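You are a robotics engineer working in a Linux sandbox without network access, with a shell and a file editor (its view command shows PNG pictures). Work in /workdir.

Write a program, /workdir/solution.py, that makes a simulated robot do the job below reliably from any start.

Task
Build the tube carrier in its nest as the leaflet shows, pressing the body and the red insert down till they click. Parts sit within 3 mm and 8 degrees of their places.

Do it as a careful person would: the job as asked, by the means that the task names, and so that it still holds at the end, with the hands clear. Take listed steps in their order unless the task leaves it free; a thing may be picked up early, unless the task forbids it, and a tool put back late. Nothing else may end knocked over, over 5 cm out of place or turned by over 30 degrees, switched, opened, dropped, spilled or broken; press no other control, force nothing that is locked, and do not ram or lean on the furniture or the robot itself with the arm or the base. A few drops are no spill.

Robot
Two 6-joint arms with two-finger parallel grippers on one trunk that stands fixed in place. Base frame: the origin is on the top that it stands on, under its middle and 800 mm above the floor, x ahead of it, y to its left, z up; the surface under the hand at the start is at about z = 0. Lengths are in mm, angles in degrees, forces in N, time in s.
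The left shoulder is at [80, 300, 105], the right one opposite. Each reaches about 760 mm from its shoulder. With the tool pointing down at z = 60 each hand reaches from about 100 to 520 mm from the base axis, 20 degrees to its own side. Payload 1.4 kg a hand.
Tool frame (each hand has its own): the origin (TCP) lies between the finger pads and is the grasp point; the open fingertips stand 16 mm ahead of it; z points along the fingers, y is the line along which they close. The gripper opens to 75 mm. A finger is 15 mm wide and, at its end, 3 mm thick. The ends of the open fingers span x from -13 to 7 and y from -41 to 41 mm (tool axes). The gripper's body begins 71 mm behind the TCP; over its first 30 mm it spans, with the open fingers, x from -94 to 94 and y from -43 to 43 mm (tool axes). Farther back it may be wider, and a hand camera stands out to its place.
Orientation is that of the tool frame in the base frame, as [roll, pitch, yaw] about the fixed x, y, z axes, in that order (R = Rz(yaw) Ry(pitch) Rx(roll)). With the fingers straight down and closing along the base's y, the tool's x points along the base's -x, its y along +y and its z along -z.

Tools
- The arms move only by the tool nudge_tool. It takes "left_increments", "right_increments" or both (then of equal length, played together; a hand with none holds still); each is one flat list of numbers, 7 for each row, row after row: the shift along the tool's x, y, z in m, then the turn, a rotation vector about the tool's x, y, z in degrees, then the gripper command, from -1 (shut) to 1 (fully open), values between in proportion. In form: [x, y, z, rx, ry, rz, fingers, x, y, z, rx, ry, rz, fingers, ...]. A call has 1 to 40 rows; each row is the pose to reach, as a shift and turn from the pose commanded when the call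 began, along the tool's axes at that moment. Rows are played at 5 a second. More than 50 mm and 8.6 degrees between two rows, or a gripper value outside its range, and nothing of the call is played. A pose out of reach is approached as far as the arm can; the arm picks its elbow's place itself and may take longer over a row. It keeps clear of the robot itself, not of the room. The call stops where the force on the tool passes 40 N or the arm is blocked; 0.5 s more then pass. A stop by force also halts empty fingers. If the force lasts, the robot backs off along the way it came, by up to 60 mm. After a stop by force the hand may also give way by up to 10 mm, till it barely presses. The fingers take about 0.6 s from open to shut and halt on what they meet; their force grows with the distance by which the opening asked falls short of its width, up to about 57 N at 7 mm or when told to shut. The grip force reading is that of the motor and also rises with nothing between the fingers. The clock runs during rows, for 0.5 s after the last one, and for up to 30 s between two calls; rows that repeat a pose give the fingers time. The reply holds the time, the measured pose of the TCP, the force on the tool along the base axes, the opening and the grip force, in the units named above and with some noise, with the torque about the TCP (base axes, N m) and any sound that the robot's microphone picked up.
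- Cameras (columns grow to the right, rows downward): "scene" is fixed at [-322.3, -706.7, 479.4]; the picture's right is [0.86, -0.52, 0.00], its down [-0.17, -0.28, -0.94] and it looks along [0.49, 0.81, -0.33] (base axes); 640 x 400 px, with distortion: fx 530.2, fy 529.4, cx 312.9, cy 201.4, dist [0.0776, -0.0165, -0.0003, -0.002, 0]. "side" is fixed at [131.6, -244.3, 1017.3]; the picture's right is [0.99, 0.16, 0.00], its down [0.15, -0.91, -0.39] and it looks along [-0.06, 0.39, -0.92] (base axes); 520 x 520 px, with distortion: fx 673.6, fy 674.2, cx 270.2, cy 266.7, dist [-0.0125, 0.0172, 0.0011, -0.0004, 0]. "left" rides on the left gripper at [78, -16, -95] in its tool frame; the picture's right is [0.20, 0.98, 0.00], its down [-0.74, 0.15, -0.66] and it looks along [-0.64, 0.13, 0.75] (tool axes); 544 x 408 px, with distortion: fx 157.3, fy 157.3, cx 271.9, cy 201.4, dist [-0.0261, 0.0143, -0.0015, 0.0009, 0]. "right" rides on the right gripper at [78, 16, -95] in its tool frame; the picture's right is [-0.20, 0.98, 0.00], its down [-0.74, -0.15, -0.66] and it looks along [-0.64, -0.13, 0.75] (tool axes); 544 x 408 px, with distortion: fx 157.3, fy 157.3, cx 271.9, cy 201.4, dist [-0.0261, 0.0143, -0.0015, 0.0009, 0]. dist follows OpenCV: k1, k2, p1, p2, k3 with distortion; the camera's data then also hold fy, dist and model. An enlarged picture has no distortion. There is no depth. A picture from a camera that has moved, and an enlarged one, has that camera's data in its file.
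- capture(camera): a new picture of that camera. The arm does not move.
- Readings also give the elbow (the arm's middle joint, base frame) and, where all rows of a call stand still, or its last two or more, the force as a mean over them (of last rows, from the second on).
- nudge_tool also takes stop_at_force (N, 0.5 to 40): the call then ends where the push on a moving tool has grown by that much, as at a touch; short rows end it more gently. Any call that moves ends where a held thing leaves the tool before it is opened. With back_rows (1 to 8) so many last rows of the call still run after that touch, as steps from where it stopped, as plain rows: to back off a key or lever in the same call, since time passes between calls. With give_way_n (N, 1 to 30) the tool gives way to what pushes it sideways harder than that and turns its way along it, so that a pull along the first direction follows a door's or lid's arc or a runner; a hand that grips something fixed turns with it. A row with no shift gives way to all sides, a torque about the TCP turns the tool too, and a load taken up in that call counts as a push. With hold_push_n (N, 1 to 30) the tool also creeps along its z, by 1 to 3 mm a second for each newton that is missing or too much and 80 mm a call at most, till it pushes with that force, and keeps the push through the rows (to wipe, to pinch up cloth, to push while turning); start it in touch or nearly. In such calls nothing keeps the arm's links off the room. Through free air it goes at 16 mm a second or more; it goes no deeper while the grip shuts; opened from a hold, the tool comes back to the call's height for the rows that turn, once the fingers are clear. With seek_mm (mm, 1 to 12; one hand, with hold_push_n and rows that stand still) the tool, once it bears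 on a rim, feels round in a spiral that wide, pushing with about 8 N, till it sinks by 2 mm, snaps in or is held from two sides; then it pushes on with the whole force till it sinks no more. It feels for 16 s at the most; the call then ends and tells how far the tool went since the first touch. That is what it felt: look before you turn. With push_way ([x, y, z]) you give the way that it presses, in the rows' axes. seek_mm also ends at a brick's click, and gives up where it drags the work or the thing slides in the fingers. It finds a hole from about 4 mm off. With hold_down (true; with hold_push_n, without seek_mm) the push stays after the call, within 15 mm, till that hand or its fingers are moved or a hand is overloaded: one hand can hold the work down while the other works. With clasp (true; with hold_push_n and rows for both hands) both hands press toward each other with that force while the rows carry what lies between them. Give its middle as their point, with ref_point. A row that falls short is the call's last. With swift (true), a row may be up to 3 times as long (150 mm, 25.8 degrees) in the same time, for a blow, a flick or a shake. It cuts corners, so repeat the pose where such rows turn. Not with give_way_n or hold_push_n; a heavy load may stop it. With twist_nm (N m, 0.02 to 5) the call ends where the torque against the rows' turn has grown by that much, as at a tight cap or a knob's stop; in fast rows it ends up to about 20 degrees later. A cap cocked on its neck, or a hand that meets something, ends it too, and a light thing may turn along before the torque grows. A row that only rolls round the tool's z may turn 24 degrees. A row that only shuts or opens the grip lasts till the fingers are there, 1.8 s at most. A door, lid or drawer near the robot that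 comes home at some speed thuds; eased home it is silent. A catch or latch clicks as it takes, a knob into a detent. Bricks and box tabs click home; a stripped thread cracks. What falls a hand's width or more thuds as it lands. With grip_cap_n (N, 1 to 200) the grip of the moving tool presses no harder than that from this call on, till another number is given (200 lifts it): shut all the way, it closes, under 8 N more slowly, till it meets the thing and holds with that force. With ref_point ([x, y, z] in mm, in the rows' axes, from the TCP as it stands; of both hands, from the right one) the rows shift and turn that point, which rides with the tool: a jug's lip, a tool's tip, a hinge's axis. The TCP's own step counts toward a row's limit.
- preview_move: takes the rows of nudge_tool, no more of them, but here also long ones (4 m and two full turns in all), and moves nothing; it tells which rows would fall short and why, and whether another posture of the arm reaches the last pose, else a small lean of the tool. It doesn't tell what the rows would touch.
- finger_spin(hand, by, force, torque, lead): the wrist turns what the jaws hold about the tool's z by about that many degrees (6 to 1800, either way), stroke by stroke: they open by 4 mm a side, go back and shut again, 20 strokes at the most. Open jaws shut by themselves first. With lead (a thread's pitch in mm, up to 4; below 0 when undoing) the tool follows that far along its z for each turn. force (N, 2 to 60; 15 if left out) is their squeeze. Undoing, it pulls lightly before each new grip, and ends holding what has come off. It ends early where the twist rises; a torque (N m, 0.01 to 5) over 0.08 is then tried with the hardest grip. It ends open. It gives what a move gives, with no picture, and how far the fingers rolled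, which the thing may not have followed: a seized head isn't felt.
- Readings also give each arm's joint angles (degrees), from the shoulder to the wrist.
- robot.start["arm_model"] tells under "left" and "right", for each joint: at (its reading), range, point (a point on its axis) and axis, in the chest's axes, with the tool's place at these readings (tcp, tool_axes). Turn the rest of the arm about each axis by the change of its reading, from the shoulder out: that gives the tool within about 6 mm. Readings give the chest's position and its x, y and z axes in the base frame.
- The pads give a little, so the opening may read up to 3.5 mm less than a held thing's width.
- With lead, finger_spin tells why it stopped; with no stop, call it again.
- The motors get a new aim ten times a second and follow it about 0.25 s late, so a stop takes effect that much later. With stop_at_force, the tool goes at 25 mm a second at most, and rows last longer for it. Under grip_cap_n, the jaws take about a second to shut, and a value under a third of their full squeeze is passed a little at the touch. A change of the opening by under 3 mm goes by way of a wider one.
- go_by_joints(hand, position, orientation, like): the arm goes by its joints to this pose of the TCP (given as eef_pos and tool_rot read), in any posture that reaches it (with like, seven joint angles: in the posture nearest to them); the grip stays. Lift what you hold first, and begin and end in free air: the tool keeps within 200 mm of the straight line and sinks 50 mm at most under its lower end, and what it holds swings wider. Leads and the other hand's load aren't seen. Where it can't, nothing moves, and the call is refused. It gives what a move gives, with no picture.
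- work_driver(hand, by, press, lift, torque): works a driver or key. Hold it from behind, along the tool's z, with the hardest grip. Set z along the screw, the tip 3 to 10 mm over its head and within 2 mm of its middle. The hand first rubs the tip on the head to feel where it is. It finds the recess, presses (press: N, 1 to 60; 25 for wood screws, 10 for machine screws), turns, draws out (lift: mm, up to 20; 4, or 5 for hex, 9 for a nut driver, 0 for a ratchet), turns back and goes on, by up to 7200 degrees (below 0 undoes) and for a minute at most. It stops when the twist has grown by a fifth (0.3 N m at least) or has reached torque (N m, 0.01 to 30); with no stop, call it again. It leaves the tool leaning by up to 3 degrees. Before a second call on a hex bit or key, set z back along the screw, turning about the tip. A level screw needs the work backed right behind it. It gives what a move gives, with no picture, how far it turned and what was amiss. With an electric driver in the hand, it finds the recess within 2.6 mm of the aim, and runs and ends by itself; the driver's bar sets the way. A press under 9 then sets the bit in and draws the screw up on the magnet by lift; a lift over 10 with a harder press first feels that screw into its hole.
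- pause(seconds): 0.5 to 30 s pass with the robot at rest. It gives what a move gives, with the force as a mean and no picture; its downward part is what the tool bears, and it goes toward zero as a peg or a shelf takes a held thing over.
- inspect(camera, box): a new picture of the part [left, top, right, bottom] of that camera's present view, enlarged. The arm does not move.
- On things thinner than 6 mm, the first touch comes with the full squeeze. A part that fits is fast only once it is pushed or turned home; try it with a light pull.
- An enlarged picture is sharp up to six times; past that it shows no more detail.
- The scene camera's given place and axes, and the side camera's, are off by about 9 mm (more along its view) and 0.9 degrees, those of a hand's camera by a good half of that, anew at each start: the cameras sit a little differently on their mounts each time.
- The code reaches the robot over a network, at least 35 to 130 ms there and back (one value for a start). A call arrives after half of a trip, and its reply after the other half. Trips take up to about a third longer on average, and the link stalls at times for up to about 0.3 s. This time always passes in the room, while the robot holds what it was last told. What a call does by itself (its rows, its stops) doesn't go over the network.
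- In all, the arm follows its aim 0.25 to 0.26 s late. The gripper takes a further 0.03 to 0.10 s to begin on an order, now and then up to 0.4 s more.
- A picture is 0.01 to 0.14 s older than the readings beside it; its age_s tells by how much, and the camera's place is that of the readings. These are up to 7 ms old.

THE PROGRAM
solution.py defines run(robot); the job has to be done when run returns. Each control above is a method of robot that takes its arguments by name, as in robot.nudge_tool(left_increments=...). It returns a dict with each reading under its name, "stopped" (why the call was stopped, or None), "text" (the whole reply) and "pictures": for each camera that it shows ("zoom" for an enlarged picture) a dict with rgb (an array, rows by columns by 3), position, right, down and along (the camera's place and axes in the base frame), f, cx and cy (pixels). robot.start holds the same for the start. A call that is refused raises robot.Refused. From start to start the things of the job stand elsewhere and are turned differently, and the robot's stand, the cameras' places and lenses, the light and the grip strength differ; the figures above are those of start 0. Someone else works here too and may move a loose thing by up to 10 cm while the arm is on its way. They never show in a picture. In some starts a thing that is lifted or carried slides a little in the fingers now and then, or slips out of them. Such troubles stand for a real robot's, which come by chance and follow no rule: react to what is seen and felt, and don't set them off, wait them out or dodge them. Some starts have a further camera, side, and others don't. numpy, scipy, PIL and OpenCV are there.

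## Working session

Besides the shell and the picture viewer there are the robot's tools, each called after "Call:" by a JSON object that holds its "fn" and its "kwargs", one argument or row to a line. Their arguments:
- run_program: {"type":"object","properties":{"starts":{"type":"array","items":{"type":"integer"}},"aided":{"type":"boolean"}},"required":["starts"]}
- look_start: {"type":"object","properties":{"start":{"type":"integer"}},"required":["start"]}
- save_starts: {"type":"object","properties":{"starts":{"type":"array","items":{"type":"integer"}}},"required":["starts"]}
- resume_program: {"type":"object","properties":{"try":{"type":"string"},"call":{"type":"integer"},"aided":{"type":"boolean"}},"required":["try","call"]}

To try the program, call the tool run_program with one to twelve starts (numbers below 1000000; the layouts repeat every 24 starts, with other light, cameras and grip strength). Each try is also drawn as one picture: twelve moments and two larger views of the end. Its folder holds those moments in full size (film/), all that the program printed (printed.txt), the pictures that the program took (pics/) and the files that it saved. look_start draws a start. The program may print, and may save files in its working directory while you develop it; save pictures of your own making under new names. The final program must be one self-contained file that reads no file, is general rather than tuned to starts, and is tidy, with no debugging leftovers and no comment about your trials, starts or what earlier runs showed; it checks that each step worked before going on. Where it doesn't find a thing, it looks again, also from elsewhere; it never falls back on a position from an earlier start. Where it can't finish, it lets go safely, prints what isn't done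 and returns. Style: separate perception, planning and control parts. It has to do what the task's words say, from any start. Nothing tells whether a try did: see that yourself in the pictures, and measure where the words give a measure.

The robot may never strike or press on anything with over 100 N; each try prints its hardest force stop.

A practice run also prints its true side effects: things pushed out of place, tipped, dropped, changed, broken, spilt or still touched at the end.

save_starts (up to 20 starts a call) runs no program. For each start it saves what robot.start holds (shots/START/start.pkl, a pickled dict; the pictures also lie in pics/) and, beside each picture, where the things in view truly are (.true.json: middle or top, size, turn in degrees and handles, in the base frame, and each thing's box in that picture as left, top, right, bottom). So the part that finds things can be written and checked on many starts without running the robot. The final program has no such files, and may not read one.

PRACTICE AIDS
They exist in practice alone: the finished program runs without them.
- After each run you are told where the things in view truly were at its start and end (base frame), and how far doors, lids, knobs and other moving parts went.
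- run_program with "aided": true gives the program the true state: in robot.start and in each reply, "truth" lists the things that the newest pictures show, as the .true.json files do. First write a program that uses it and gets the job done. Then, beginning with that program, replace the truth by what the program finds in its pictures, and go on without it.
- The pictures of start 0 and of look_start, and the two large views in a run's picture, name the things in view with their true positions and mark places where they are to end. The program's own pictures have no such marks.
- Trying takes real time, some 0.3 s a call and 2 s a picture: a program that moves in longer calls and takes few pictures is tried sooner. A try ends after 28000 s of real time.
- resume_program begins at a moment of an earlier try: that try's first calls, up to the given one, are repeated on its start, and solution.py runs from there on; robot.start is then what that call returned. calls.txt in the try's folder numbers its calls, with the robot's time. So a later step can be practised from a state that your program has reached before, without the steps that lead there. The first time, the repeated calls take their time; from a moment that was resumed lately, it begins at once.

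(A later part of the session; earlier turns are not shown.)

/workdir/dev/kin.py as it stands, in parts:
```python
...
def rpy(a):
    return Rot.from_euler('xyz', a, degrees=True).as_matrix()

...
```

```bash
cd /workdir; cat dev/fit0.py dev/geo.py dev/fing3.py; cat solution.py | tail -60
```

```text
import numpy as np, cv2
from scipy.ndimage import gaussian_filter1d
from scipy.spatial.transform import Rotation as Rot

def unit(v):
    return v / np.linalg.norm(v, axis=-1, keepdims=True)

class View:
    def __init__(self, pic):
        self.rgb = pic['rgb']; self.img = pic['rgb'].astype(np.float32)
        self.pos = np.array(pic['position'], float)
        u, _, vt = np.linalg.svd(np.array([pic['right'], pic['down'], pic['along']], float))
        self.R = u @ vt
        self.f = pic['f']; self.c = np.array([pic['cx'], pic['cy']])
    def project(self, P):
        Q = (P - self.pos) @ self.R.T
        return Q[..., :2] / Q[..., 2:] * self.f + self.c
    def jac(self, P):
        Q = (P - self.pos) @ self.R.T
        return self.f * (self.R[None, :2] - (Q[:, :2] / Q[:, 2:])[:, :, None] * self.R[2]) / Q[:, 2, None, None]
    def ray(self, uv):
        return unit(np.r_[(np.array(uv) - self.c) / self.f, 1] @ self.R)

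def inside(profile, r, z):
    res = np.zeros(r.shape, bool)
    for (r0, z0), (r1, z1) in zip(profile, np.roll(profile, -1, 0)):
        if z0 != z1:
            res ^= ((z0 > z) != (z1 > z)) & (r < r0 + (z - z0) * (r1 - r0) / (z1 - z0))
    return res

def samples(view, profile, c, a, n=120, use=None):
    """returns P, tangent, radial, index of the profile's corner (or -1-i for silhouette of the side i)"""
    profile = np.array(profile, float)
    e = view.pos - c; ez = e @ a; e1 = unit(e - ez * a); e2 = np.cross(a, e1); er = e @ e1
    th = (np.arange(n) + .5) * 2 * np.pi / n
    rad = np.cos(th)[:, None] * e1 + np.sin(th)[:, None] * e2
    P, T, Rr, I = [], [], [], []
    for i, (r, z) in enumerate(profile):
        if r > 0 and (use is None or i in use):
            P.append(c + z * a + r * rad); T.append(np.cross(a, rad)); Rr.append(rad); I.append(np.full(n, i))
        r1, z1 = profile[(i + 1) % len(profile)]
        if r1 == r and z1 > z + 3 and er > r > 0:
            zs = np.arange(z + .5, z1 - .4, .7)
            for s in (-1, 1):
                t = np.arccos(r / er); u = np.cos(t) * e1 + s * np.sin(t) * e2
                P.append(c + r * u + zs[:, None] * a); T.append(np.tile(a, (len(zs), 1))); Rr.append(np.tile(u, (len(zs), 1))); I.append(np.full(len(zs), i + 100))
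    P, T, Rr, I = map(np.concatenate, (P, T, Rr, I))
    d = unit(view.pos - P)
    Q = P[:, None] + d[:, None] * np.geomspace(.4, 60, 60)[None, :, None] - c
    z = Q @ a; r = np.linalg.norm(Q - z[..., None] * a, axis=-1)
    ok = ~inside(profile, r + 1e-3 * (I >= 100)[:, None], z).any(1)
    return P[ok], T[ok], Rr[ok], I[ok]

def edges(view, uv, nrm, reach):
    s = np.arange(-reach - 3, reach + 3.01, .5)
    tan = nrm[:, ::-1] * [1, -1]
    prof = 0
    for t in (-1.5, 0, 1.5):
        g = (uv[:, None] + s[None, :, None] * nrm[:, None] + t * tan[:, None]).astype(np.float32)
        prof = prof + cv2.remap(view.img, g[..., 0], g[..., 1], cv2.INTER_LINEAR, borderMode=cv2.BORDER_REPLICATE) / 3
    g = np.linalg.norm(gaussian_filter1d(prof, 1.4, axis=1, order=1), axis=2) * 2
    m = g[:, 1:-1]
    peak = (m > g[:, :-2]) & (m >= g[:, 2:])
    sub = .25 * (g[:, 2:] - g[:, :-2]) / np.maximum(2 * m - g[:, 2:] - g[:, :-2], 1e-6)
    off = s[1:-1] + np.where(peak, sub, 0)
    st = m * m / (m * m + 25.)
    sc = np.where(peak, st * np.exp(-.5 * (off / (.5 * reach)) ** 2), 0)
    k = sc.argmax(1); ix = np.arange(len(uv))
    h, w = view.img.shape[:2]
    inimg = (uv > 3).all(1) & (uv < [w - 4, h - 4]).all(1)
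    return off[ix, k], np.where((sc[ix, k] > .05) & inimg, st[ix, k], 0)

def linearize(view, profile, c, a, reach, use=None):
    P, T, Rr, I = samples(view, profile, c, a, use=use)
    J = view.jac(P); uv = view.project(P)
    t = unit(np.einsum('nij,nj->ni', J, T)); nrm = t[:, ::-1] * [1, -1]
    off, w = edges(view, uv, nrm, reach)
    G = np.einsum('ni,nij->nj', nrm, J)
    return P, Rr, I, G, off, w, uv, nrm

def draw(view, profile, c, a, k=3, use=None, size=None):
    P, Rr, I, G, off, w, uv, nrm = linearize(view, profile, c, a, 2, use)
    lo = uv.min(0); hi = uv.max(0); mid = (lo + hi) / 2; half = (hi - lo).max() / 2 + 8
    size = size or 470; k = size / (2 * half)
    M = np.array([[k, 0, size / 2 - k * mid[0]], [0, k, size / 2 - k * mid[1]]])
    im = cv2.warpAffine(view.rgb[:, :, ::-1], M, (size, size), flags=cv2.INTER_CUBIC)
    for p, o, ww in zip(uv, off, w):
        q = M @ np.r_[p, 1]
        cv2.circle(im, (int(q[0] * 16), int(q[1] * 16)), 16, (0, 255, 0) if ww > .3 and abs(o) < .7 else (0, 255, 255), -1, cv2.LINE_AA, 4)
    return im
import sys; sys.path.insert(0,'/workdir/dev')
from fit0 import *
import pickle
np.set_printoptions(precision=2, suppress=True, linewidth=200)
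def coarse(view, profile, c, a, span=60, use=None, scales=(.94,.96,.98,1,1.02,1.04,1.06)):
    g = cv2.GaussianBlur(np.log(view.img + 20), (0, 0), 1.5)
    gx = cv2.Sobel(g, cv2.CV_32F, 1, 0) / 8; gy = cv2.Sobel(g, cv2.CV_32F, 0, 1) / 8
    A, B, C = (gx * gx).sum(2), (gy * gy).sum(2), (gx * gy).sum(2)
    n = A + B + .02 ** 2
    F1, F2 = (A - B) / n, 2 * C / n
    best = None
    pad = span + 300
    F1 = cv2.copyMakeBorder(F1, pad, pad, pad, pad, cv2.BORDER_CONSTANT); F2 = cv2.copyMakeBorder(F2, pad, pad, pad, pad, cv2.BORDER_CONSTANT)
    for s in scales:
        cs = view.pos + (c - view.pos) * s
        P, T, Rr, I = samples(view, profile, cs, a, 60, use)
        t = unit(np.einsum('nij,nj->ni', view.jac(P), T)); uv = np.round(view.project(P)).astype(int) + pad
        S = 0
        for (u, v), (tx, ty) in zip(uv, t):
            S = S + F1[v - span:v + span + 1, u - span:u + span + 1] * (ty * ty - tx * tx) - F2[v - span:v + span + 1, u - span:u + span + 1] * 2 * tx * ty
        S = S / len(P)
        j, i = np.unravel_index(S.argmax(), S.shape)
        if best is None or S.max() > best[0]:
            depth = (cs - view.pos) @ view.R[2]
            best = (S.max(), cs + (view.R[0] * (i - span) + view.R[1] * (j - span)) * depth / view.f)
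    return best

def joint(views, poses, make, par, free, use=None, its=(8,8,6,6,5,4,4,3,3,3,2,2,2,2), fixaxis=None):
    par = dict(par)
    for it, reach in enumerate(its):
        prof = np.array(make(**par), float)
        dprof = [np.array(make(**{**par, k: par[k] + 1})) - prof for k in free]
        N = 6 * len(views) + len(free)
        H = np.zeros((N, N)); b = np.zeros(N); rms = []
        for j, (v, (c, a)) in enumerate(zip(views, poses)):
            P, Rr, I, G, off, w, uv, nrm = linearize(v, prof, c, a, reach, use)
            w = w / (1 + (off / (.3 * reach)) ** 2) ** 2
            A = np.zeros((len(P), N))
            A[:, 6 * j:6 * j + 3] = G; A[:, 6 * j + 3:6 * j + 6] = np.cross(P - c, G)
            for k, dp in enumerate(dprof):
                A[:, 6 * len(views) + k] = (G * Rr).sum(1) * dp[I % 100, 0] + (G @ a) * dp[I % 100, 1]
            H += A.T @ (A * w[:, None]); b += A.T @ (w * off)
            H[6 * j + 3:6 * j + 6, 6 * j + 3:6 * j + 6] += np.outer(a, a) * 1e6 + np.eye(3) * (1e9 if fixaxis and fixaxis[j] else 100)
            rms.append(np.sqrt((w * off ** 2).sum() / w.sum()))
        H += np.diag([.01] * (6 * len(views)) + [1e8 if it < 2 else 1] * len(free))
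        x = np.linalg.solve(H, b)
        poses = [(c + x[6 * j:6 * j + 3], Rot.from_rotvec(x[6 * j + 3:6 * j + 6]).apply(a)) for j, (c, a) in enumerate(poses)]
        for k, name in enumerate(free):
            par[name] += x[6 * len(views) + k]
    return poses, par, np.array(rms)

MODELS = dict(
 nest=(lambda R, r, h: [(r, -h), (R, -h), (R, 0), (r, 0)], dict(R=26., r=19.5, h=5.), ['r', 'h'], 11),
 foot=(lambda R, r, H, d, g, z1, z2, z3, z4: [(0, -H), (R, -H), (R, -z4), (g, -z4), (g, -z3), (R, -z3), (R, -z2), (g, -z2), (g, -z1), (R, -z1), (R, 0), (r, 0), (r, -d), (0, -d)], dict(R=18.5, r=12.7, H=17., d=8.5, g=16.5, z1=2., z2=5., z3=8., z4=12.), ['r', 'H', 'd','g','z1','z2','z3','z4'], 17),
 ring=(lambda R, r, H, c, k: [(r + k, -H), (R - c, -H), (R, c - H), (R, -c), (R - c, 0), (r + k, 0), (r, -k), (r, k - H)], dict(R=12., r=6.7, H=12., c=.9, k=.8), ['r', 'H', 'c', 'k'], 12),
 capsule=(lambda R, H, c: [(0, -H), (R - c, -H), (R, c - H), (R, -c), (R - c, 0), (0, 0)], dict(R=6., H=12., c=1.), ['H', 'c'], 12),
 body=(lambda R, H, c, cz, r, d: [(0, -H), (R, -H), (R, -cz), (R - c, 0), (r, 0), (r, -d), (0, -d)], dict(R=16.5, H=29., c=1.5, cz=1.5, r=10.7, d=22.), ['H', 'c', 'cz', 'r', 'd'], 29),
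 insert=(lambda R, H, c, h, s, m, b, d, k: [(b, -H), (s - k, -H), (s, k - H), (s, -h), (R, -h), (R, -c), (R - c, 0), (m, 0), (b, -d)], dict(R=13.5, H=28., c=.8, h=9., s=9.6, m=10.3, b=7., d=8., k=1.), ['H', 'c', 'h', 's', 'm', 'b', 'd'], 28),
)
if __name__ == '__main__':
    L = pickle.load(open('/workdir/runs/006_start4/log.pkl', 'rb'))
    L2 = pickle.load(open('/workdir/runs/005_start4/log.pkl', 'rb'))
    T = {t['name'].split()[-1]: np.array(t['centre']) for t in L[0][2]['truth']}
    T['nest'] = np.array([180, 132, 6.])
    idx = dict(nest=[5, 8, 11, 14], foot=[19, 22, 25, 28], capsule=[33, 36, 39], body=[44, 47, 50, 53], insert=[58, 61, 64], ring=[69, 72, 75])
    idx2 = dict(nest=[], foot=[3], ring=[4, 11, 12], capsule=[5, 12], body=[6], insert=[14])
    out = []
    for name, (make, par, free, top) in MODELS.items():
        views = [View(L[i][2]['pictures']['zoom']) for i in idx[name]] + [View(L2[i][2]['pictures']['zoom']) for i in idx2[name]]
        a = np.array([0, 0, 1.])
        poses = [(coarse(v, make(**par), np.r_[T[name][:2], top], a, span=110)[1], a) for v in views]
        poses, par, rms = joint(views, poses, make, par, free, fixaxis=[v.f > 2000 for v in views])
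        print(name, {k: round(float(v), 2) for k, v in par.items()}, rms)
        for c, a in poses: print('    ', c, np.degrees(a[:2]))
        out += [draw(views[j], make(**par), *poses[j], size=380) for j in (1, -1)]
    cv2.imwrite('/workdir/dev/a.png', np.vstack([np.hstack(out[i:i + 4]) for i in range(0, 12, 4)]))
import sys; sys.path.insert(0,'/workdir/dev')
from geo import *
from kin import *
from scipy.optimize import least_squares
L=pickle.load(open('runs/006_start4/log.pkl','rb'))
along=unit(np.array([-0.643,0.1335,0.754])); right=unit(np.array([0.203,0.979,0])); right=unit(right-along*(right@along)); down=np.cross(along,right)
Rc=np.array([right,down,along])
data=[(View(L[i][2]['pictures']['zoom']),w/2) for i,w in ((79,74.8),(82,37.9),(85,18.8))]
def lines(g,w):
    t0,t1,p,x0,m,t2,zk=g
    out=[]
    for s in (-1,1):
        out.append(([7,s*(w+t0),13],[7,s*(w+t1),-8],20))
        out.append(([7,s*(w+t2),-20],[7,s*(w+zk),-32],10))
        out.append(([6.7,s*(w+1.3),15.7],[6.7,s*(w+2.0),15.7],4))
        out.append(([5,s*(w+p),15.5],[-3,s*(w+p),15.5],8))
        out.append(([x0-2*m,s*(w+p),14],[x0-16*m,s*(w+p),0],16))
    P=np.concatenate([np.linspace(a,b,n) for a,b,n in out]); T=np.concatenate([np.tile(unit(np.subtract(b,a)),(n,1)) for a,b,n in out])
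    return P,T
def setv(v,x):
    v.pos=x[:3]; v.R=Rc@Rot.from_rotvec(x[3:6]).as_matrix()
x=np.r_[78,-16,-95,0,0,0, 3.2,4.5,0,-5,1,9,14]
# init translation from apexes
v=data[0][0]
def f0(t):
    setv(v,np.r_[t,0,0,0]); return (v.project(np.array([[6.7,-39,15.7],[6.7,39,15.7]]))-[[91.5,73.5],[448,130.7]]).ravel()
r=least_squares(f0,x[:3]); print(r.x,r.fun); x[:3]=r.x
for reach in (8,6,6,4,4,3,3,2,2):
    obs=[]
    for v,w in data:
        setv(v,x); P,T=lines(x[6:],w); uv=v.project(P)
        t=unit(np.einsum('nij,nj->ni',v.jac(P),T)); n=t[:,::-1]*[1,-1]
        off,wt=edges(v,uv,n,reach); obs.append((uv+n*off[:,None],n,wt))
    def f(y):
        res=[]
        for (v,w),(q,n,wt) in zip(data,obs):
            setv(v,y); res.append(((v.project(lines(y[6:],w)[0])-q)*n).sum(1)*np.sqrt(wt))
        return np.r_[np.concatenate(res),y[3:6]*60]
    r=least_squares(f,x,loss='cauchy',f_scale=.5); x=r.x
print(x[:3],np.degrees(x[3:6]),x[6:],np.median(np.abs(r.fun)))
ims=[]
for v,w in data:
    setv(v,x); im=cv2.resize(np.clip(255*(v.rgb[:,:,::-1]/255.)**.6,0,255).astype('uint8'),None,fx=2,fy=2)
    for u in v.project(lines(x[6:],w)[0]): cv2.circle(im,(int((2*u[0]+.5)*16),int((2*u[1]+.5)*16)),20,(0,255,255),-1,cv2.LINE_AA,4)
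    ims.append(im[100:700])
cv2.imwrite('dev/c.png',np.hstack([ims[0],ims[2][:,250:850]]))
            self.read(r)
        return r
    def line(self, p, R=None, g=None, step=30, hold=0, **kw):
        p = np.array(p, float); R = self.cR if R is None else R; g = self.grip if g is None else g
        rv = Rot.from_matrix(self.cR.T @ R).as_rotvec()
        n = max(1, int(np.ceil(max(np.linalg.norm(p - self.cp) / step, np.degrees(np.linalg.norm(rv)) / 7))))
        poses = [(self.cp + (p - self.cp) * k / n, self.cR @ Rot.from_rotvec(rv * k / n).as_matrix(), g) for k in range(1, n + 1)]
        return self.play(poses + [poses[-1]] * hold, **kw)
    def swing(self, p, R, g=None, hold=0):
        g = self.grip if g is None else g
        qa, _ = self.solve(self.cp, self.cR); qb, e = self.solve(p, R)
        assert e < 1, (p, qb, e)
        n = 1
        while True:
            poses = [(*self.kin.fk(qa + (qb - qa) * k / n), g) for k in range(n + 1)]
            if all(np.linalg.norm(a[0] - b[0]) < 40 and np.degrees(Rot.from_matrix(a[1].T @ b[1]).magnitude()) < 7.5 for a, b in zip(poses, poses[1:])):
                break
            n += 1
        return self.play(poses[1:] + [poses[-1]] * hold)
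    def show(self, tag=''):
        print(tag, 't', self.last['time'], 'cmd', self.cp, 'err', self.p - self.cp, 'rot', Rot.from_matrix(self.R @ self.cR.T).as_rotvec(degrees=True), 'F', self.F, 'op', self.opening, self.last['stopped'])
import cv2
def project(pic, P):
    P = np.atleast_2d(np.array(P, float)) - pic['position']
    x = P @ pic['right'] / (P @ pic['along']); y = P @ pic['down'] / (P @ pic['along'])
    d = pic.get('dist')
    if d is not None:
        r2 = x * x + y * y; k = 1 + d[0] * r2 + d[1] * r2 * r2
        x, y = x * k + 2 * d[2] * x * y + d[3] * (r2 + 2 * x * x), y * k + d[2] * (r2 + 2 * y * y) + 2 * d[3] * x * y
    return np.stack([pic['f'] * x + pic['cx'], pic.get('fy', pic['f']) * y + pic['cy']], -1)
def zoom_at(robot, cam, uv, k):
    w, h = 544 / k, 408 / k
    x = float(np.clip(uv[0] - w / 2, 0, 544 - w)); y = float(np.clip(uv[1] - h / 2, 0, 408 - h))
    return robot.inspect(camera=cam, box=[int(round(x)), int(round(y)), int(round(x + w)), int(round(y + h))])
def head(p):
    return np.degrees(np.arctan2(p[1] - 300, p[0] - 60))
def run(robot):
    robot = Rec(robot)
    try:
        go(robot)
    finally:
        dump()
def go(robot):
    L = Arm(robot, 'left')
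    T = {t['name'].split()[-1]: np.array(t['centre']) for t in robot.start['truth']}
    def polar(rho, az, z):
        return np.array([60 + rho * np.cos(np.radians(az)), 300 + rho * np.sin(np.radians(az)), z])
    az = head(L.p)
    L.swing(polar(195, az, 130), down(az))
    done = set()
    for rho, az in [(195, 45), (195, 0), (195, -45), (195, -85), (320, -70)]:
        L.swing(polar(rho, az, 130 if rho < 300 else 115), down(az), hold=1)
        r = robot.capture(camera='left')
        pic = r['pictures']['left']
        for name in ['foot', 'ring', 'capsule', 'body', 'insert']:
            uv = project(pic, T[name])[0]
            d = T[name] - pic['position']
            if name not in done and d @ pic['along'] > 0 and 130 < uv[0] < 414 and 25 < uv[1] < 160:
                zoom_at(robot, 'left', uv, 5); done.add(name)
    print(done)
```

View /workdir/start0/pics/000_scene.png

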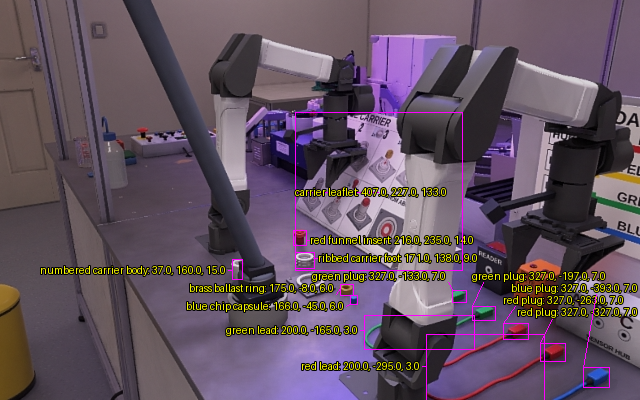

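```bash
cd /workdir; cat > dev/sheet.py <<'EOF'
import pickle,sys,cv2,numpy as np,glob
def load(s):
    return pickle.load(open(glob.glob(f'/workdir/runs/0[01][09]_start{s}/log.pkl')[0],'rb'))
if __name__=='__main__':
    rows=[]
    for s in sys.argv[1:]:
        L=load(s)
        ims=[r['pictures']['left']['rgb'][:,:,::-1] for n,k,r in L if n=='capture']
        ims=[L[0][2]['pictures']['left']['rgb'][:,:,::-1]]+ims
        rows+= [np.hstack(ims[:3]),np.hstack(ims[3:6])]
    cv2.imwrite('/workdir/dev/a.png',np.vstack(rows))
EOF
python dev/sheet.py 0 13; python - <<'EOF'
import pickle
import sys; sys.path.insert(0,'/workdir/dev')
from sheet import load
for s in range(24):
    L=load(s); print(s, 'side' in L[0][2]['pictures'], [(t['name'].split()[-1],[round(v) for v in t['centre']]) for t in L[0][2]['truth']])
EOF
```

```text
0 True [('foot', [171, 138, 9]), ('ring', [175, -8, 6]), ('capsule', [166, -45, 6]), ('body', [37, 160, 15]), ('insert', [216, 235, 14]), ('plug', [327, -327, 7]), ('leaflet', [407, 227, 133]), ('plug', [327, -263, 7]), ('plug', [327, -393, 7]), ('plug', [327, -197, 7]), ('lead', [200, -295, 3]), ('plug', [327, -133, 7]), ('lead', [200, -165, 3])]
1 True [('foot', [164, 141, 9]), ('ring', [288, 163, 6]), ('capsule', [14, 114, 6]), ('body', [132, -79, 15]), ('insert', [250, 94, 14]), ('plug', [377, -327, 7]), ('plug', [377, -263, 7]), ('plug', [377, -393, 7]), ('leaflet', [431, 237, 133]), ('plug', [377, -197, 7]), ('lead', [250, -295, 3]), ('plug', [377, -133, 7]), ('lead', [250, -165, 3])]
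2 True [('foot', [269, 397, 9]), ('ring', [81, 80, 6]), ('capsule', [146, -111, 6]), ('body', [80, 140, 15]), ('insert', [293, 304, 14]), ('plug', [377, -293, 7]), ('plug', [377, -227, 7]), ('leaflet', [454, 302, 133]), ('plug', [377, -163, 7]), ('lead', [250, -195, 3]), ('plug', [377, -97, 7]), ('plug', [377, -33, 7]), ('lead', [250, -65, 3])]
3 True [('foot', [186, 93, 9]), ('ring', [177, 147, 6]), ('capsule', [196, -33, 6]), ('body', [119, 175, 15]), ('insert', [158, -106, 14]), ('plug', [327, -313, 7]), ('plug', [327, -247, 7]), ('plug', [327, -377, 7]), ('plug', [327, -183, 7]), ('lead', [200, -345, 3]), ('lead', [200, -215, 3]), ('plug', [327, -443, 7]), ('leaflet', [357, 224, 133]), ('roll', [591, 643, 147])]
4 True [('foot', [231, 44, 9]), ('ring', [53, 68, 6]), ('capsule', [111, 142, 6]), ('body', [222, 241, 15]), ('insert', [190, 342, 14]), ('leaflet', [408, 328, 133]), ('plug', [377, -293, 7]), ('plug', [377, -227, 7]), ('plug', [377, -163, 7]), ('lead', [250, -195, 3]), ('plug', [377, -97, 7]), ('plug', [377, -33, 7]), ('lead', [250, -65, 3])]
5 True [('foot', [274, 334, 9]), ('ring', [305, 142, 6]), ('capsule', [268, 146, 6]), ('body', [173, 244, 15]), ('insert', [223, 57, 14]), ('plug', [377, -293, 7]), ('plug', [377, -227, 7]), ('leaflet', [461, 305, 133]), ('plug', [377, -163, 7]), ('lead', [250, -195, 3]), ('plug', [377, -97, 7]), ('plug', [377, -33, 7]), ('lead', [250, -65, 3])]
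6 True [('foot', [0, 160, 9]), ('ring', [215, -45, 6]), ('capsule', [270, 19, 6]), ('body', [207, 236, 15]), ('insert', [148, 182, 14]), ('plug', [327, -327, 7]), ('plug', [327, -263, 7]), ('leaflet', [404, 211, 133]), ('plug', [327, -393, 7]), ('plug', [327, -197, 7]), ('lead', [200, -295, 3]), ('plug', [327, -133, 7]), ('lead', [200, -165, 3])]
7 True [('foot', [180, 195, 9]), ('ring', [148, -65, 6]), ('capsule', [152, -128, 6]), ('body', [212, 124, 15]), ('insert', [243, 209, 14]), ('plug', [377, -327, 7]), ('plug', [377, -263, 7]), ('plug', [377, -393, 7]), ('plug', [377, -197, 7]), ('lead', [250, -295, 3]), ('leaflet', [458, 169, 133]), ('plug', [377, -133, 7]), ('lead', [250, -165, 3])]
8 True [('foot', [244, 221, 9]), ('ring', [261, 317, 6]), ('capsule', [79, -51, 6]), ('body', [261, 87, 15]), ('insert', [79, 41, 14]), ('plug', [377, -277, 7]), ('plug', [377, -343, 7]), ('plug', [377, -213, 7]), ('leaflet', [464, 250, 133]), ('plug', [377, -147, 7]), ('lead', [250, -245, 3]), ('plug', [377, -83, 7]), ('lead', [250, -115, 3])]
9 True [('foot', [234, 265, 9]), ('ring', [114, 115, 6]), ('capsule', [277, 83, 6]), ('body', [240, 341, 15]), ('insert', [122, 202, 14]), ('plug', [377, -293, 7]), ('plug', [377, -227, 7]), ('leaflet', [443, 288, 133]), ('plug', [377, -163, 7]), ('lead', [250, -195, 3]), ('plug', [377, -97, 7]), ('plug', [377, -33, 7]), ('lead', [250, -65, 3])]
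10 True [('foot', [279, 121, 9]), ('ring', [236, -23, 6]), ('capsule', [181, 125, 6]), ('body', [149, 168, 15]), ('insert', [95, -59, 14]), ('plug', [377, -327, 7]), ('plug', [377, -263, 7]), ('plug', [377, -393, 7]), ('plug', [377, -197, 7]), ('leaflet', [431, 216, 133]), ('lead', [250, -295, 3]), ('plug', [377, -133, 7]), ('lead', [250, -165, 3])]
11 True [('foot', [83, 133, 9]), ('ring', [281, 145, 6]), ('capsule', [147, 130, 6]), ('body', [124, -34, 15]), ('insert', [263, 240, 14]), ('plug', [377, -327, 7]), ('plug', [377, -263, 7]), ('plug', [377, -393, 7]), ('plug', [377, -197, 7]), ('leaflet', [467, 238, 133]), ('lead', [250, -295, 3]), ('plug', [377, -133, 7]), ('lead', [250, -165, 3])]
12 True [('foot', [188, 382, 9]), ('ring', [77, 151, 6]), ('capsule', [242, 22, 6]), ('body', [268, 267, 15]), ('insert', [143, 221, 14]), ('plug', [377, -293, 7]), ('plug', [377, -227, 7]), ('leaflet', [449, 320, 133]), ('plug', [377, -163, 7]), ('lead', [250, -195, 3]), ('plug', [377, -97, 7]), ('plug', [377, -33, 7]), ('lead', [250, -65, 3])]
13 True [('foot', [221, 174, 9]), ('ring', [50, 174, 6]), ('capsule', [0, 138, 6]), ('body', [290, 19, 15]), ('insert', [104, 75, 14]), ('leaflet', [387, 344, 133]), ('plug', [377, -327, 7]), ('plug', [377, -263, 7]), ('plug', [377, -393, 7]), ('plug', [377, -197, 7]), ('lead', [250, -295, 3]), ('plug', [377, -133, 7]), ('lead', [250, -165, 3])]
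14 True [('foot', [90, 126, 9]), ('ring', [117, 38, 6]), ('capsule', [108, -125, 6]), ('body', [224, 280, 15]), ('insert', [222, 174, 14]), ('plug', [377, -277, 7]), ('plug', [377, -343, 7]), ('plug', [377, -213, 7]), ('leaflet', [444, 206, 133]), ('plug', [377, -147, 7]), ('lead', [250, -245, 3]), ('plug', [377, -83, 7]), ('lead', [250, -115, 3])]
15 True [('foot', [289, 200, 9]), ('ring', [165, 242, 6]), ('capsule', [315, 129, 6]), ('body', [294, 80, 15]), ('insert', [272, 139, 14]), ('plug', [377, -293, 7]), ('plug', [377, -227, 7]), ('leaflet', [471, 269, 133]), ('plug', [377, -163, 7]), ('lead', [250, -195, 3]), ('plug', [377, -97, 7]), ('plug', [377, -33, 7]), ('lead', [250, -65, 3])]
16 True [('foot', [130, 439, 9]), ('ring', [167, 502, 6]), ('capsule', [277, 194, 6]), ('body', [259, 308, 15]), ('insert', [226, 162, 14]), ('plug', [377, -193, 7]), ('plug', [377, -127, 7]), ('plug', [377, -63, 7]), ('lead', [250, -95, 3]), ('plug', [377, 3, 7]), ('leaflet', [449, 475, 133]), ('plug', [377, 67, 7]), ('lead', [250, 35, 3])]
17 True [('foot', [110, 99, 9]), ('ring', [134, -100, 6]), ('capsule', [109, -18, 6]), ('body', [148, 197, 15]), ('insert', [256, 95, 14]), ('plug', [377, -327, 7]), ('plug', [377, -263, 7]), ('plug', [377, -393, 7]), ('plug', [377, -197, 7]), ('leaflet', [447, 228, 133]), ('lead', [250, -295, 3]), ('plug', [377, -133, 7]), ('lead', [250, -165, 3])]
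18 True [('foot', [229, 154, 9]), ('ring', [314, 7, 6]), ('capsule', [243, 57, 6]), ('body', [230, 253, 15]), ('insert', [21, 156, 14]), ('plug', [377, -327, 7]), ('plug', [377, -263, 7]), ('plug', [377, -393, 7]), ('plug', [377, -197, 7]), ('lead', [250, -295, 3]), ('plug', [377, -133, 7]), ('leaflet', [481, 184, 133]), ('lead', [250, -165, 3])]
19 True [('foot', [249, 294, 9]), ('ring', [158, 224, 6]), ('capsule', [244, 147, 6]), ('body', [208, 219, 15]), ('insert', [241, 94, 14]), ('plug', [377, -277, 7]), ('plug', [377, -343, 7]), ('plug', [377, -213, 7]), ('leaflet', [461, 254, 133]), ('plug', [377, -147, 7]), ('lead', [250, -245, 3]), ('plug', [377, -83, 7]), ('lead', [250, -115, 3])]
20 True [('foot', [206, 249, 9]), ('ring', [190, 110, 6]), ('capsule', [259, -15, 6]), ('body', [145, 165, 15]), ('insert', [59, -134, 14]), ('leaflet', [394, 211, 133]), ('plug', [327, -327, 7]), ('plug', [327, -263, 7]), ('plug', [327, -393, 7]), ('plug', [327, -197, 7]), ('lead', [200, -295, 3]), ('plug', [327, -133, 7]), ('lead', [200, -165, 3])]
21 True [('foot', [144, 50, 9]), ('ring', [250, 39, 6]), ('capsule', [228, 260, 6]), ('body', [264, 98, 15]), ('insert', [219, 343, 14]), ('plug', [377, -293, 7]), ('plug', [377, -227, 7]), ('leaflet', [412, 392, 133]), ('plug', [377, -163, 7]), ('lead', [250, -195, 3]), ('plug', [377, -97, 7]), ('plug', [377, -33, 7]), ('lead', [250, -65, 3])]
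22 True [('foot', [91, 96, 9]), ('ring', [254, 407, 6]), ('capsule', [39, 153, 6]), ('body', [250, 211, 15]), ('insert', [182, 235, 14]), ('plug', [377, -293, 7]), ('plug', [377, -227, 7]), ('leaflet', [449, 320, 133]), ('plug', [377, -163, 7]), ('lead', [250, -195, 3]), ('plug', [377, -97, 7]), ('plug', [377, -33, 7]), ('lead', [250, -65, 3])]
23 True [('foot', [146, 247, 9]), ('ring', [93, 68, 6]), ('capsule', [115, -79, 6]), ('body', [81, 167, 15]), ('insert', [138, 149, 14]), ('plug', [377, -327, 7]), ('plug', [377, -263, 7]), ('leaflet', [422, 237, 133]), ('plug', [377, -393, 7]), ('plug', [377, -197, 7]), ('lead', [250, -295, 3]), ('plug', [377, -133, 7]), ('lead', [250, -165, 3])]
```

View /workdir/dev/a.png

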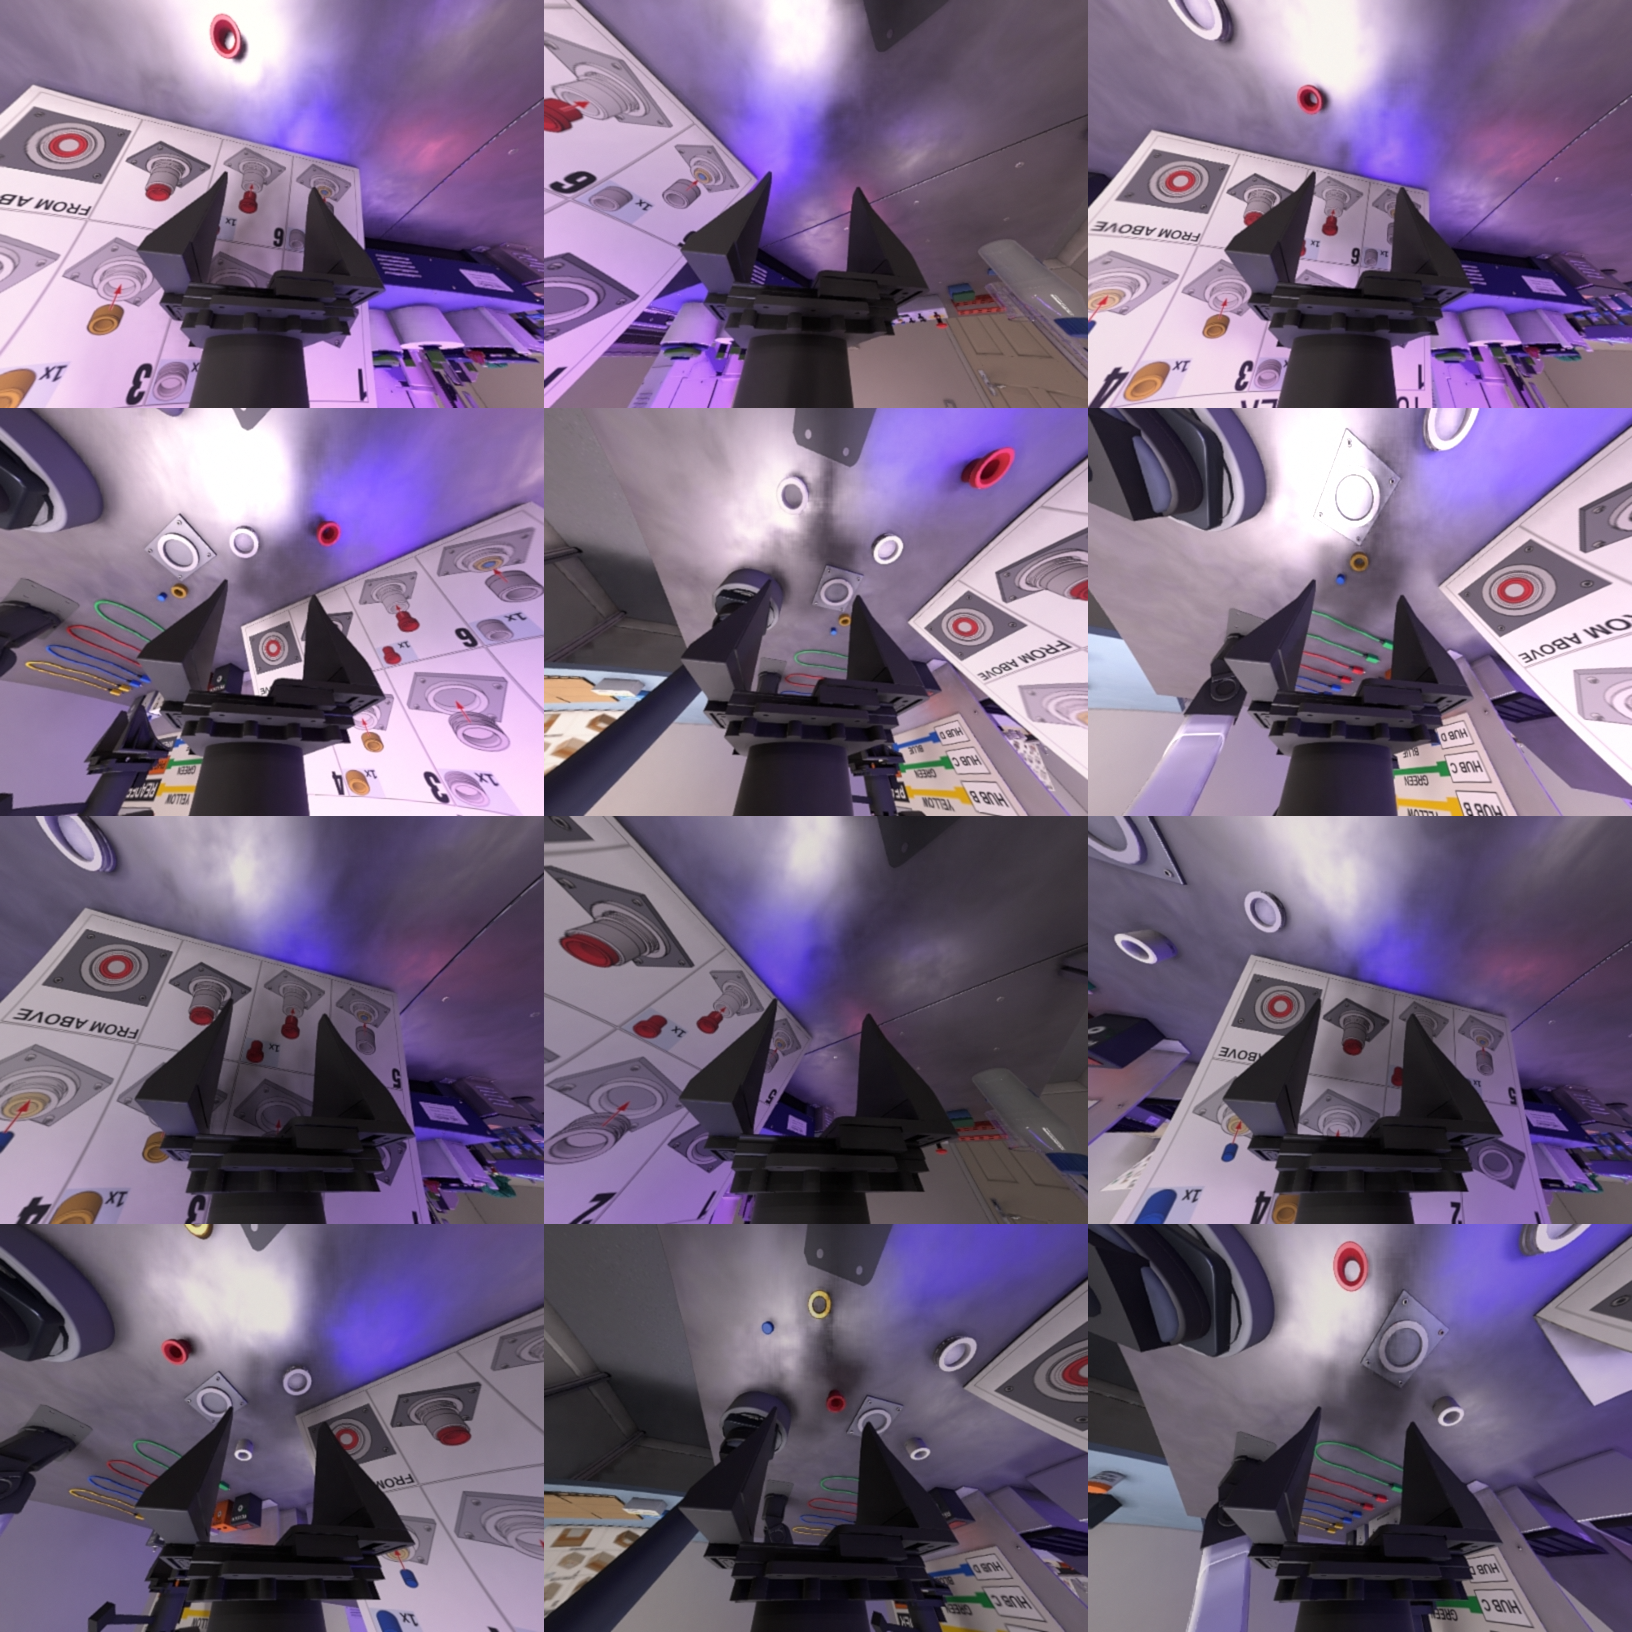

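```bash
cd /workdir; cat > dev/an1.py <<'EOF'
import sys; sys.path.insert(0,'/workdir/dev')
from geo import *
from kin import *
from sheet import load
for s in range(24):
    L=load(s); st=L[0][2]; pic=st['pictures']['left']
    p=np.array(st['left_eef_pos']); R=rpy(st['left_tool_rot'])
    print(s, R.T@(np.array(pic['position'])-p), R.T@pic['along'], R.T@pic['right'], round(pic['f'],1), round(pic['cx'],1), round(pic['cy'],1), np.array(pic['dist'])[:2], p, pic['rgb'].shape)
print(pic.keys()); print([ (k) for n,k,r in L if n=='inspect'], [ {a:b for a,b in r['pictures']['zoom'].items() if a!='rgb'} for n,k,r in L if n=='inspect'][:1])
print(st['arm_model']['left']); print([t for t in st['truth'] if 'leaflet' in t['name']])
EOF
python dev/an1.py
```

```text
0 [ 77.52 -15.99 -93.95] [-0.64  0.13  0.75] [ 0.2   0.98 -0.  ] 157.3 271.9 201.4 [-0.03  0.01] [305.9 297.  127.4] (408, 544, 3)
1 [ 77.14 -15.86 -94.34] [-0.64  0.13  0.75] [ 0.2   0.98 -0.  ] 157.3 271.9 201.4 [-0.03  0.01] [302.1 297.  145.5] (408, 544, 3)
2 [ 77.69 -15.32 -93.65] [-0.64  0.14  0.75] [ 0.21  0.98 -0.  ] 157.3 271.9 201.4 [-0.03  0.01] [305.6 296.7 126. ] (408, 544, 3)
3 [ 78.59 -16.24 -93.91] [-0.64  0.13  0.75] [0.2  0.98 0.  ] 157.3 271.9 201.4 [-0.03  0.01] [238.  463.4 120.3] (408, 544, 3)
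4 [ 77.45 -16.93 -94.01] [-0.64  0.13  0.75] [0.2  0.98 0.  ] 157.3 271.9 201.4 [-0.03  0.01] [304.7 297.1 133.9] (408, 544, 3)
5 [ 78.45 -15.89 -93.86] [-0.64  0.13  0.75] [0.2  0.98 0.  ] 157.3 271.9 201.4 [-0.03  0.01] [306.1 296.8 125.8] (408, 544, 3)
6 [ 77.93 -15.82 -92.9 ] [-0.64  0.13  0.75] [0.21 0.98 0.  ] 157.3 271.9 201.4 [-0.03  0.01] [305.6 297.1 126.2] (408, 544, 3)
7 [ 77.21 -16.44 -93.97] [-0.64  0.13  0.75] [0.2  0.98 0.  ] 157.3 271.9 201.4 [-0.03  0.01] [305.6 297.6 124.8] (408, 544, 3)
8 [ 77.59 -16.89 -94.21] [-0.64  0.13  0.75] [0.2  0.98 0.  ] 157.3 271.9 201.4 [-0.03  0.01] [305.1 297.1 135.9] (408, 544, 3)
9 [ 77.26 -15.63 -94.12] [-0.64  0.13  0.75] [ 0.2   0.98 -0.  ] 157.3 271.9 201.4 [-0.03  0.01] [305.1 296.9 135.4] (408, 544, 3)
10 [ 78.15 -15.69 -93.87] [-0.64  0.13  0.75] [0.2  0.98 0.  ] 157.3 271.9 201.4 [-0.03  0.01] [305.2 296.9 134.6] (408, 544, 3)
11 [ 77.22 -15.79 -93.85] [-0.64  0.13  0.75] [ 0.2   0.98 -0.  ] 157.3 271.9 201.4 [-0.03  0.01] [305.7 297.1 126. ] (408, 544, 3)
12 [ 77.85 -15.43 -94.  ] [-0.64  0.13  0.75] [ 0.2   0.98 -0.  ] 157.3 271.9 201.4 [-0.03  0.01] [304.8 297.2 134.3] (408, 544, 3)
13 [ 78.19 -16.95 -94.18] [-0.64  0.14  0.75] [ 0.2   0.98 -0.  ] 157.3 271.9 201.4 [-0.03  0.01] [292.1 375.  129.7] (408, 544, 3)
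14 [ 78.22 -16.69 -94.03] [-0.64  0.13  0.75] [ 0.2   0.98 -0.  ] 157.3 271.9 201.4 [-0.03  0.01] [305.4 296.8 126.2] (408, 544, 3)
15 [ 77.52 -16.23 -93.99] [-0.64  0.13  0.75] [ 0.2   0.98 -0.  ] 157.3 271.9 201.4 [-0.03  0.01] [303.4 297.  140.6] (408, 544, 3)
16 [ 77.31 -15.76 -94.1 ] [-0.64  0.13  0.75] [ 0.2   0.98 -0.  ] 157.3 271.9 201.4 [-0.03  0.01] [ 67.8 571.4 116.3] (408, 544, 3)
17 [ 77.83 -15.53 -94.08] [-0.64  0.13  0.75] [0.2  0.98 0.  ] 157.3 271.9 201.4 [-0.03  0.01] [305.7 296.6 123.8] (408, 544, 3)
18 [ 78.34 -15.89 -93.75] [-0.64  0.13  0.76] [ 0.2   0.98 -0.  ] 157.3 271.9 201.4 [-0.03  0.01] [307.  296.1 113.2] (408, 544, 3)
19 [ 77.69 -16.03 -94.24] [-0.64  0.13  0.75] [0.2  0.98 0.  ] 157.3 271.9 201.4 [-0.03  0.01] [305.6 297.1 129.3] (408, 544, 3)
20 [ 78.46 -16.56 -94.22] [-0.64  0.13  0.75] [ 0.2   0.98 -0.  ] 157.3 271.9 201.4 [-0.03  0.01] [298.8 242.9 126.2] (408, 544, 3)
21 [ 77.05 -15.93 -94.21] [-0.64  0.13  0.75] [0.2  0.98 0.  ] 157.3 271.9 201.4 [-0.03  0.01] [305.5 297.5 128.5] (408, 544, 3)
22 [ 78.35 -15.89 -94.06] [-0.64  0.13  0.75] [0.2  0.98 0.  ] 157.3 271.9 201.4 [-0.03  0.01] [305.7 297.2 125.8] (408, 544, 3)
23 [ 78.09 -16.73 -94.23] [-0.64  0.13  0.75] [ 0.2   0.98 -0.  ] 157.3 271.9 201.4 [-0.03  0.01] [305.4 296.9 129. ] (408, 544, 3)
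dict_keys(['position', 'right', 'down', 'along', 'f', 'cx', 'cy', 'fy', 'dist', 'model', 'age_s', 'rgb'])
[{'camera': 'left', 'box': [262, 13, 371, 94]}, {'camera': 'left', 'box': [109, 73, 218, 155]}, {'camera': 'left', 'box': [154, 0, 263, 82]}, {'camera': 'left', 'box': [181, 68, 290, 149]}] [{'position': array([129.6, 204.4, 222.2]), 'right': array([0.55, 0.84, 0.  ]), 'down': array([ 0.63, -0.41,  0.65]), 'along': array([ 0.55, -0.36, -0.76]), 'f': 778.1, 'cx': 50.1, 'cy': 939.2, 'age_s': 0.043}]
{'at': [0.47, 4.77, 0.0, 98.93, 77.47, 89.78, 0.51], 'range': [[-148.0, 173.0], [-88.0, 118.0], [0.0, 0.0], [2.0, 175.0], [-88.0, 88.0], [2.0, 178.0], [-118.0, 118.0]], 'point': [[60.0, 300.0, -40.9], [80.0, 299.8, 0.0], [80.0, 299.8, 0.0], [101.9, 299.6, 263.1], [354.2, 297.6, 263.4], [392.2, 297.3, 188.6], [351.9, 297.5, 154.1]], 'axis': [[0.0, 0.0, -1.0], [0.0082, 1.0, 0.0], [0.0, 0.0, 0.0], [0.0082, 1.0, 0.0], [0.0082, 1.0, 0.0], [0.9998, -0.0082, -0.0205], [0.0205, 0.0036, 0.9998]], 'slides': [False, False, False, False, False, False, False], 'tcp': [305.3, 297.0, 24.0], 'tool_axes': [[-0.9998, -0.0008, 0.0205], [-0.0009, 1.0, -0.0036], [-0.0205, -0.0036, -0.9998]]}
[{'name': 'carrier leaflet', 'centre': [422.0, 237.0, 133.0], 'size': [420.0, 193.0, 265.0], 'yaw': -83.0, 'tilt': 0, 'foot_top_z': [0.0, 265.0]}]
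```

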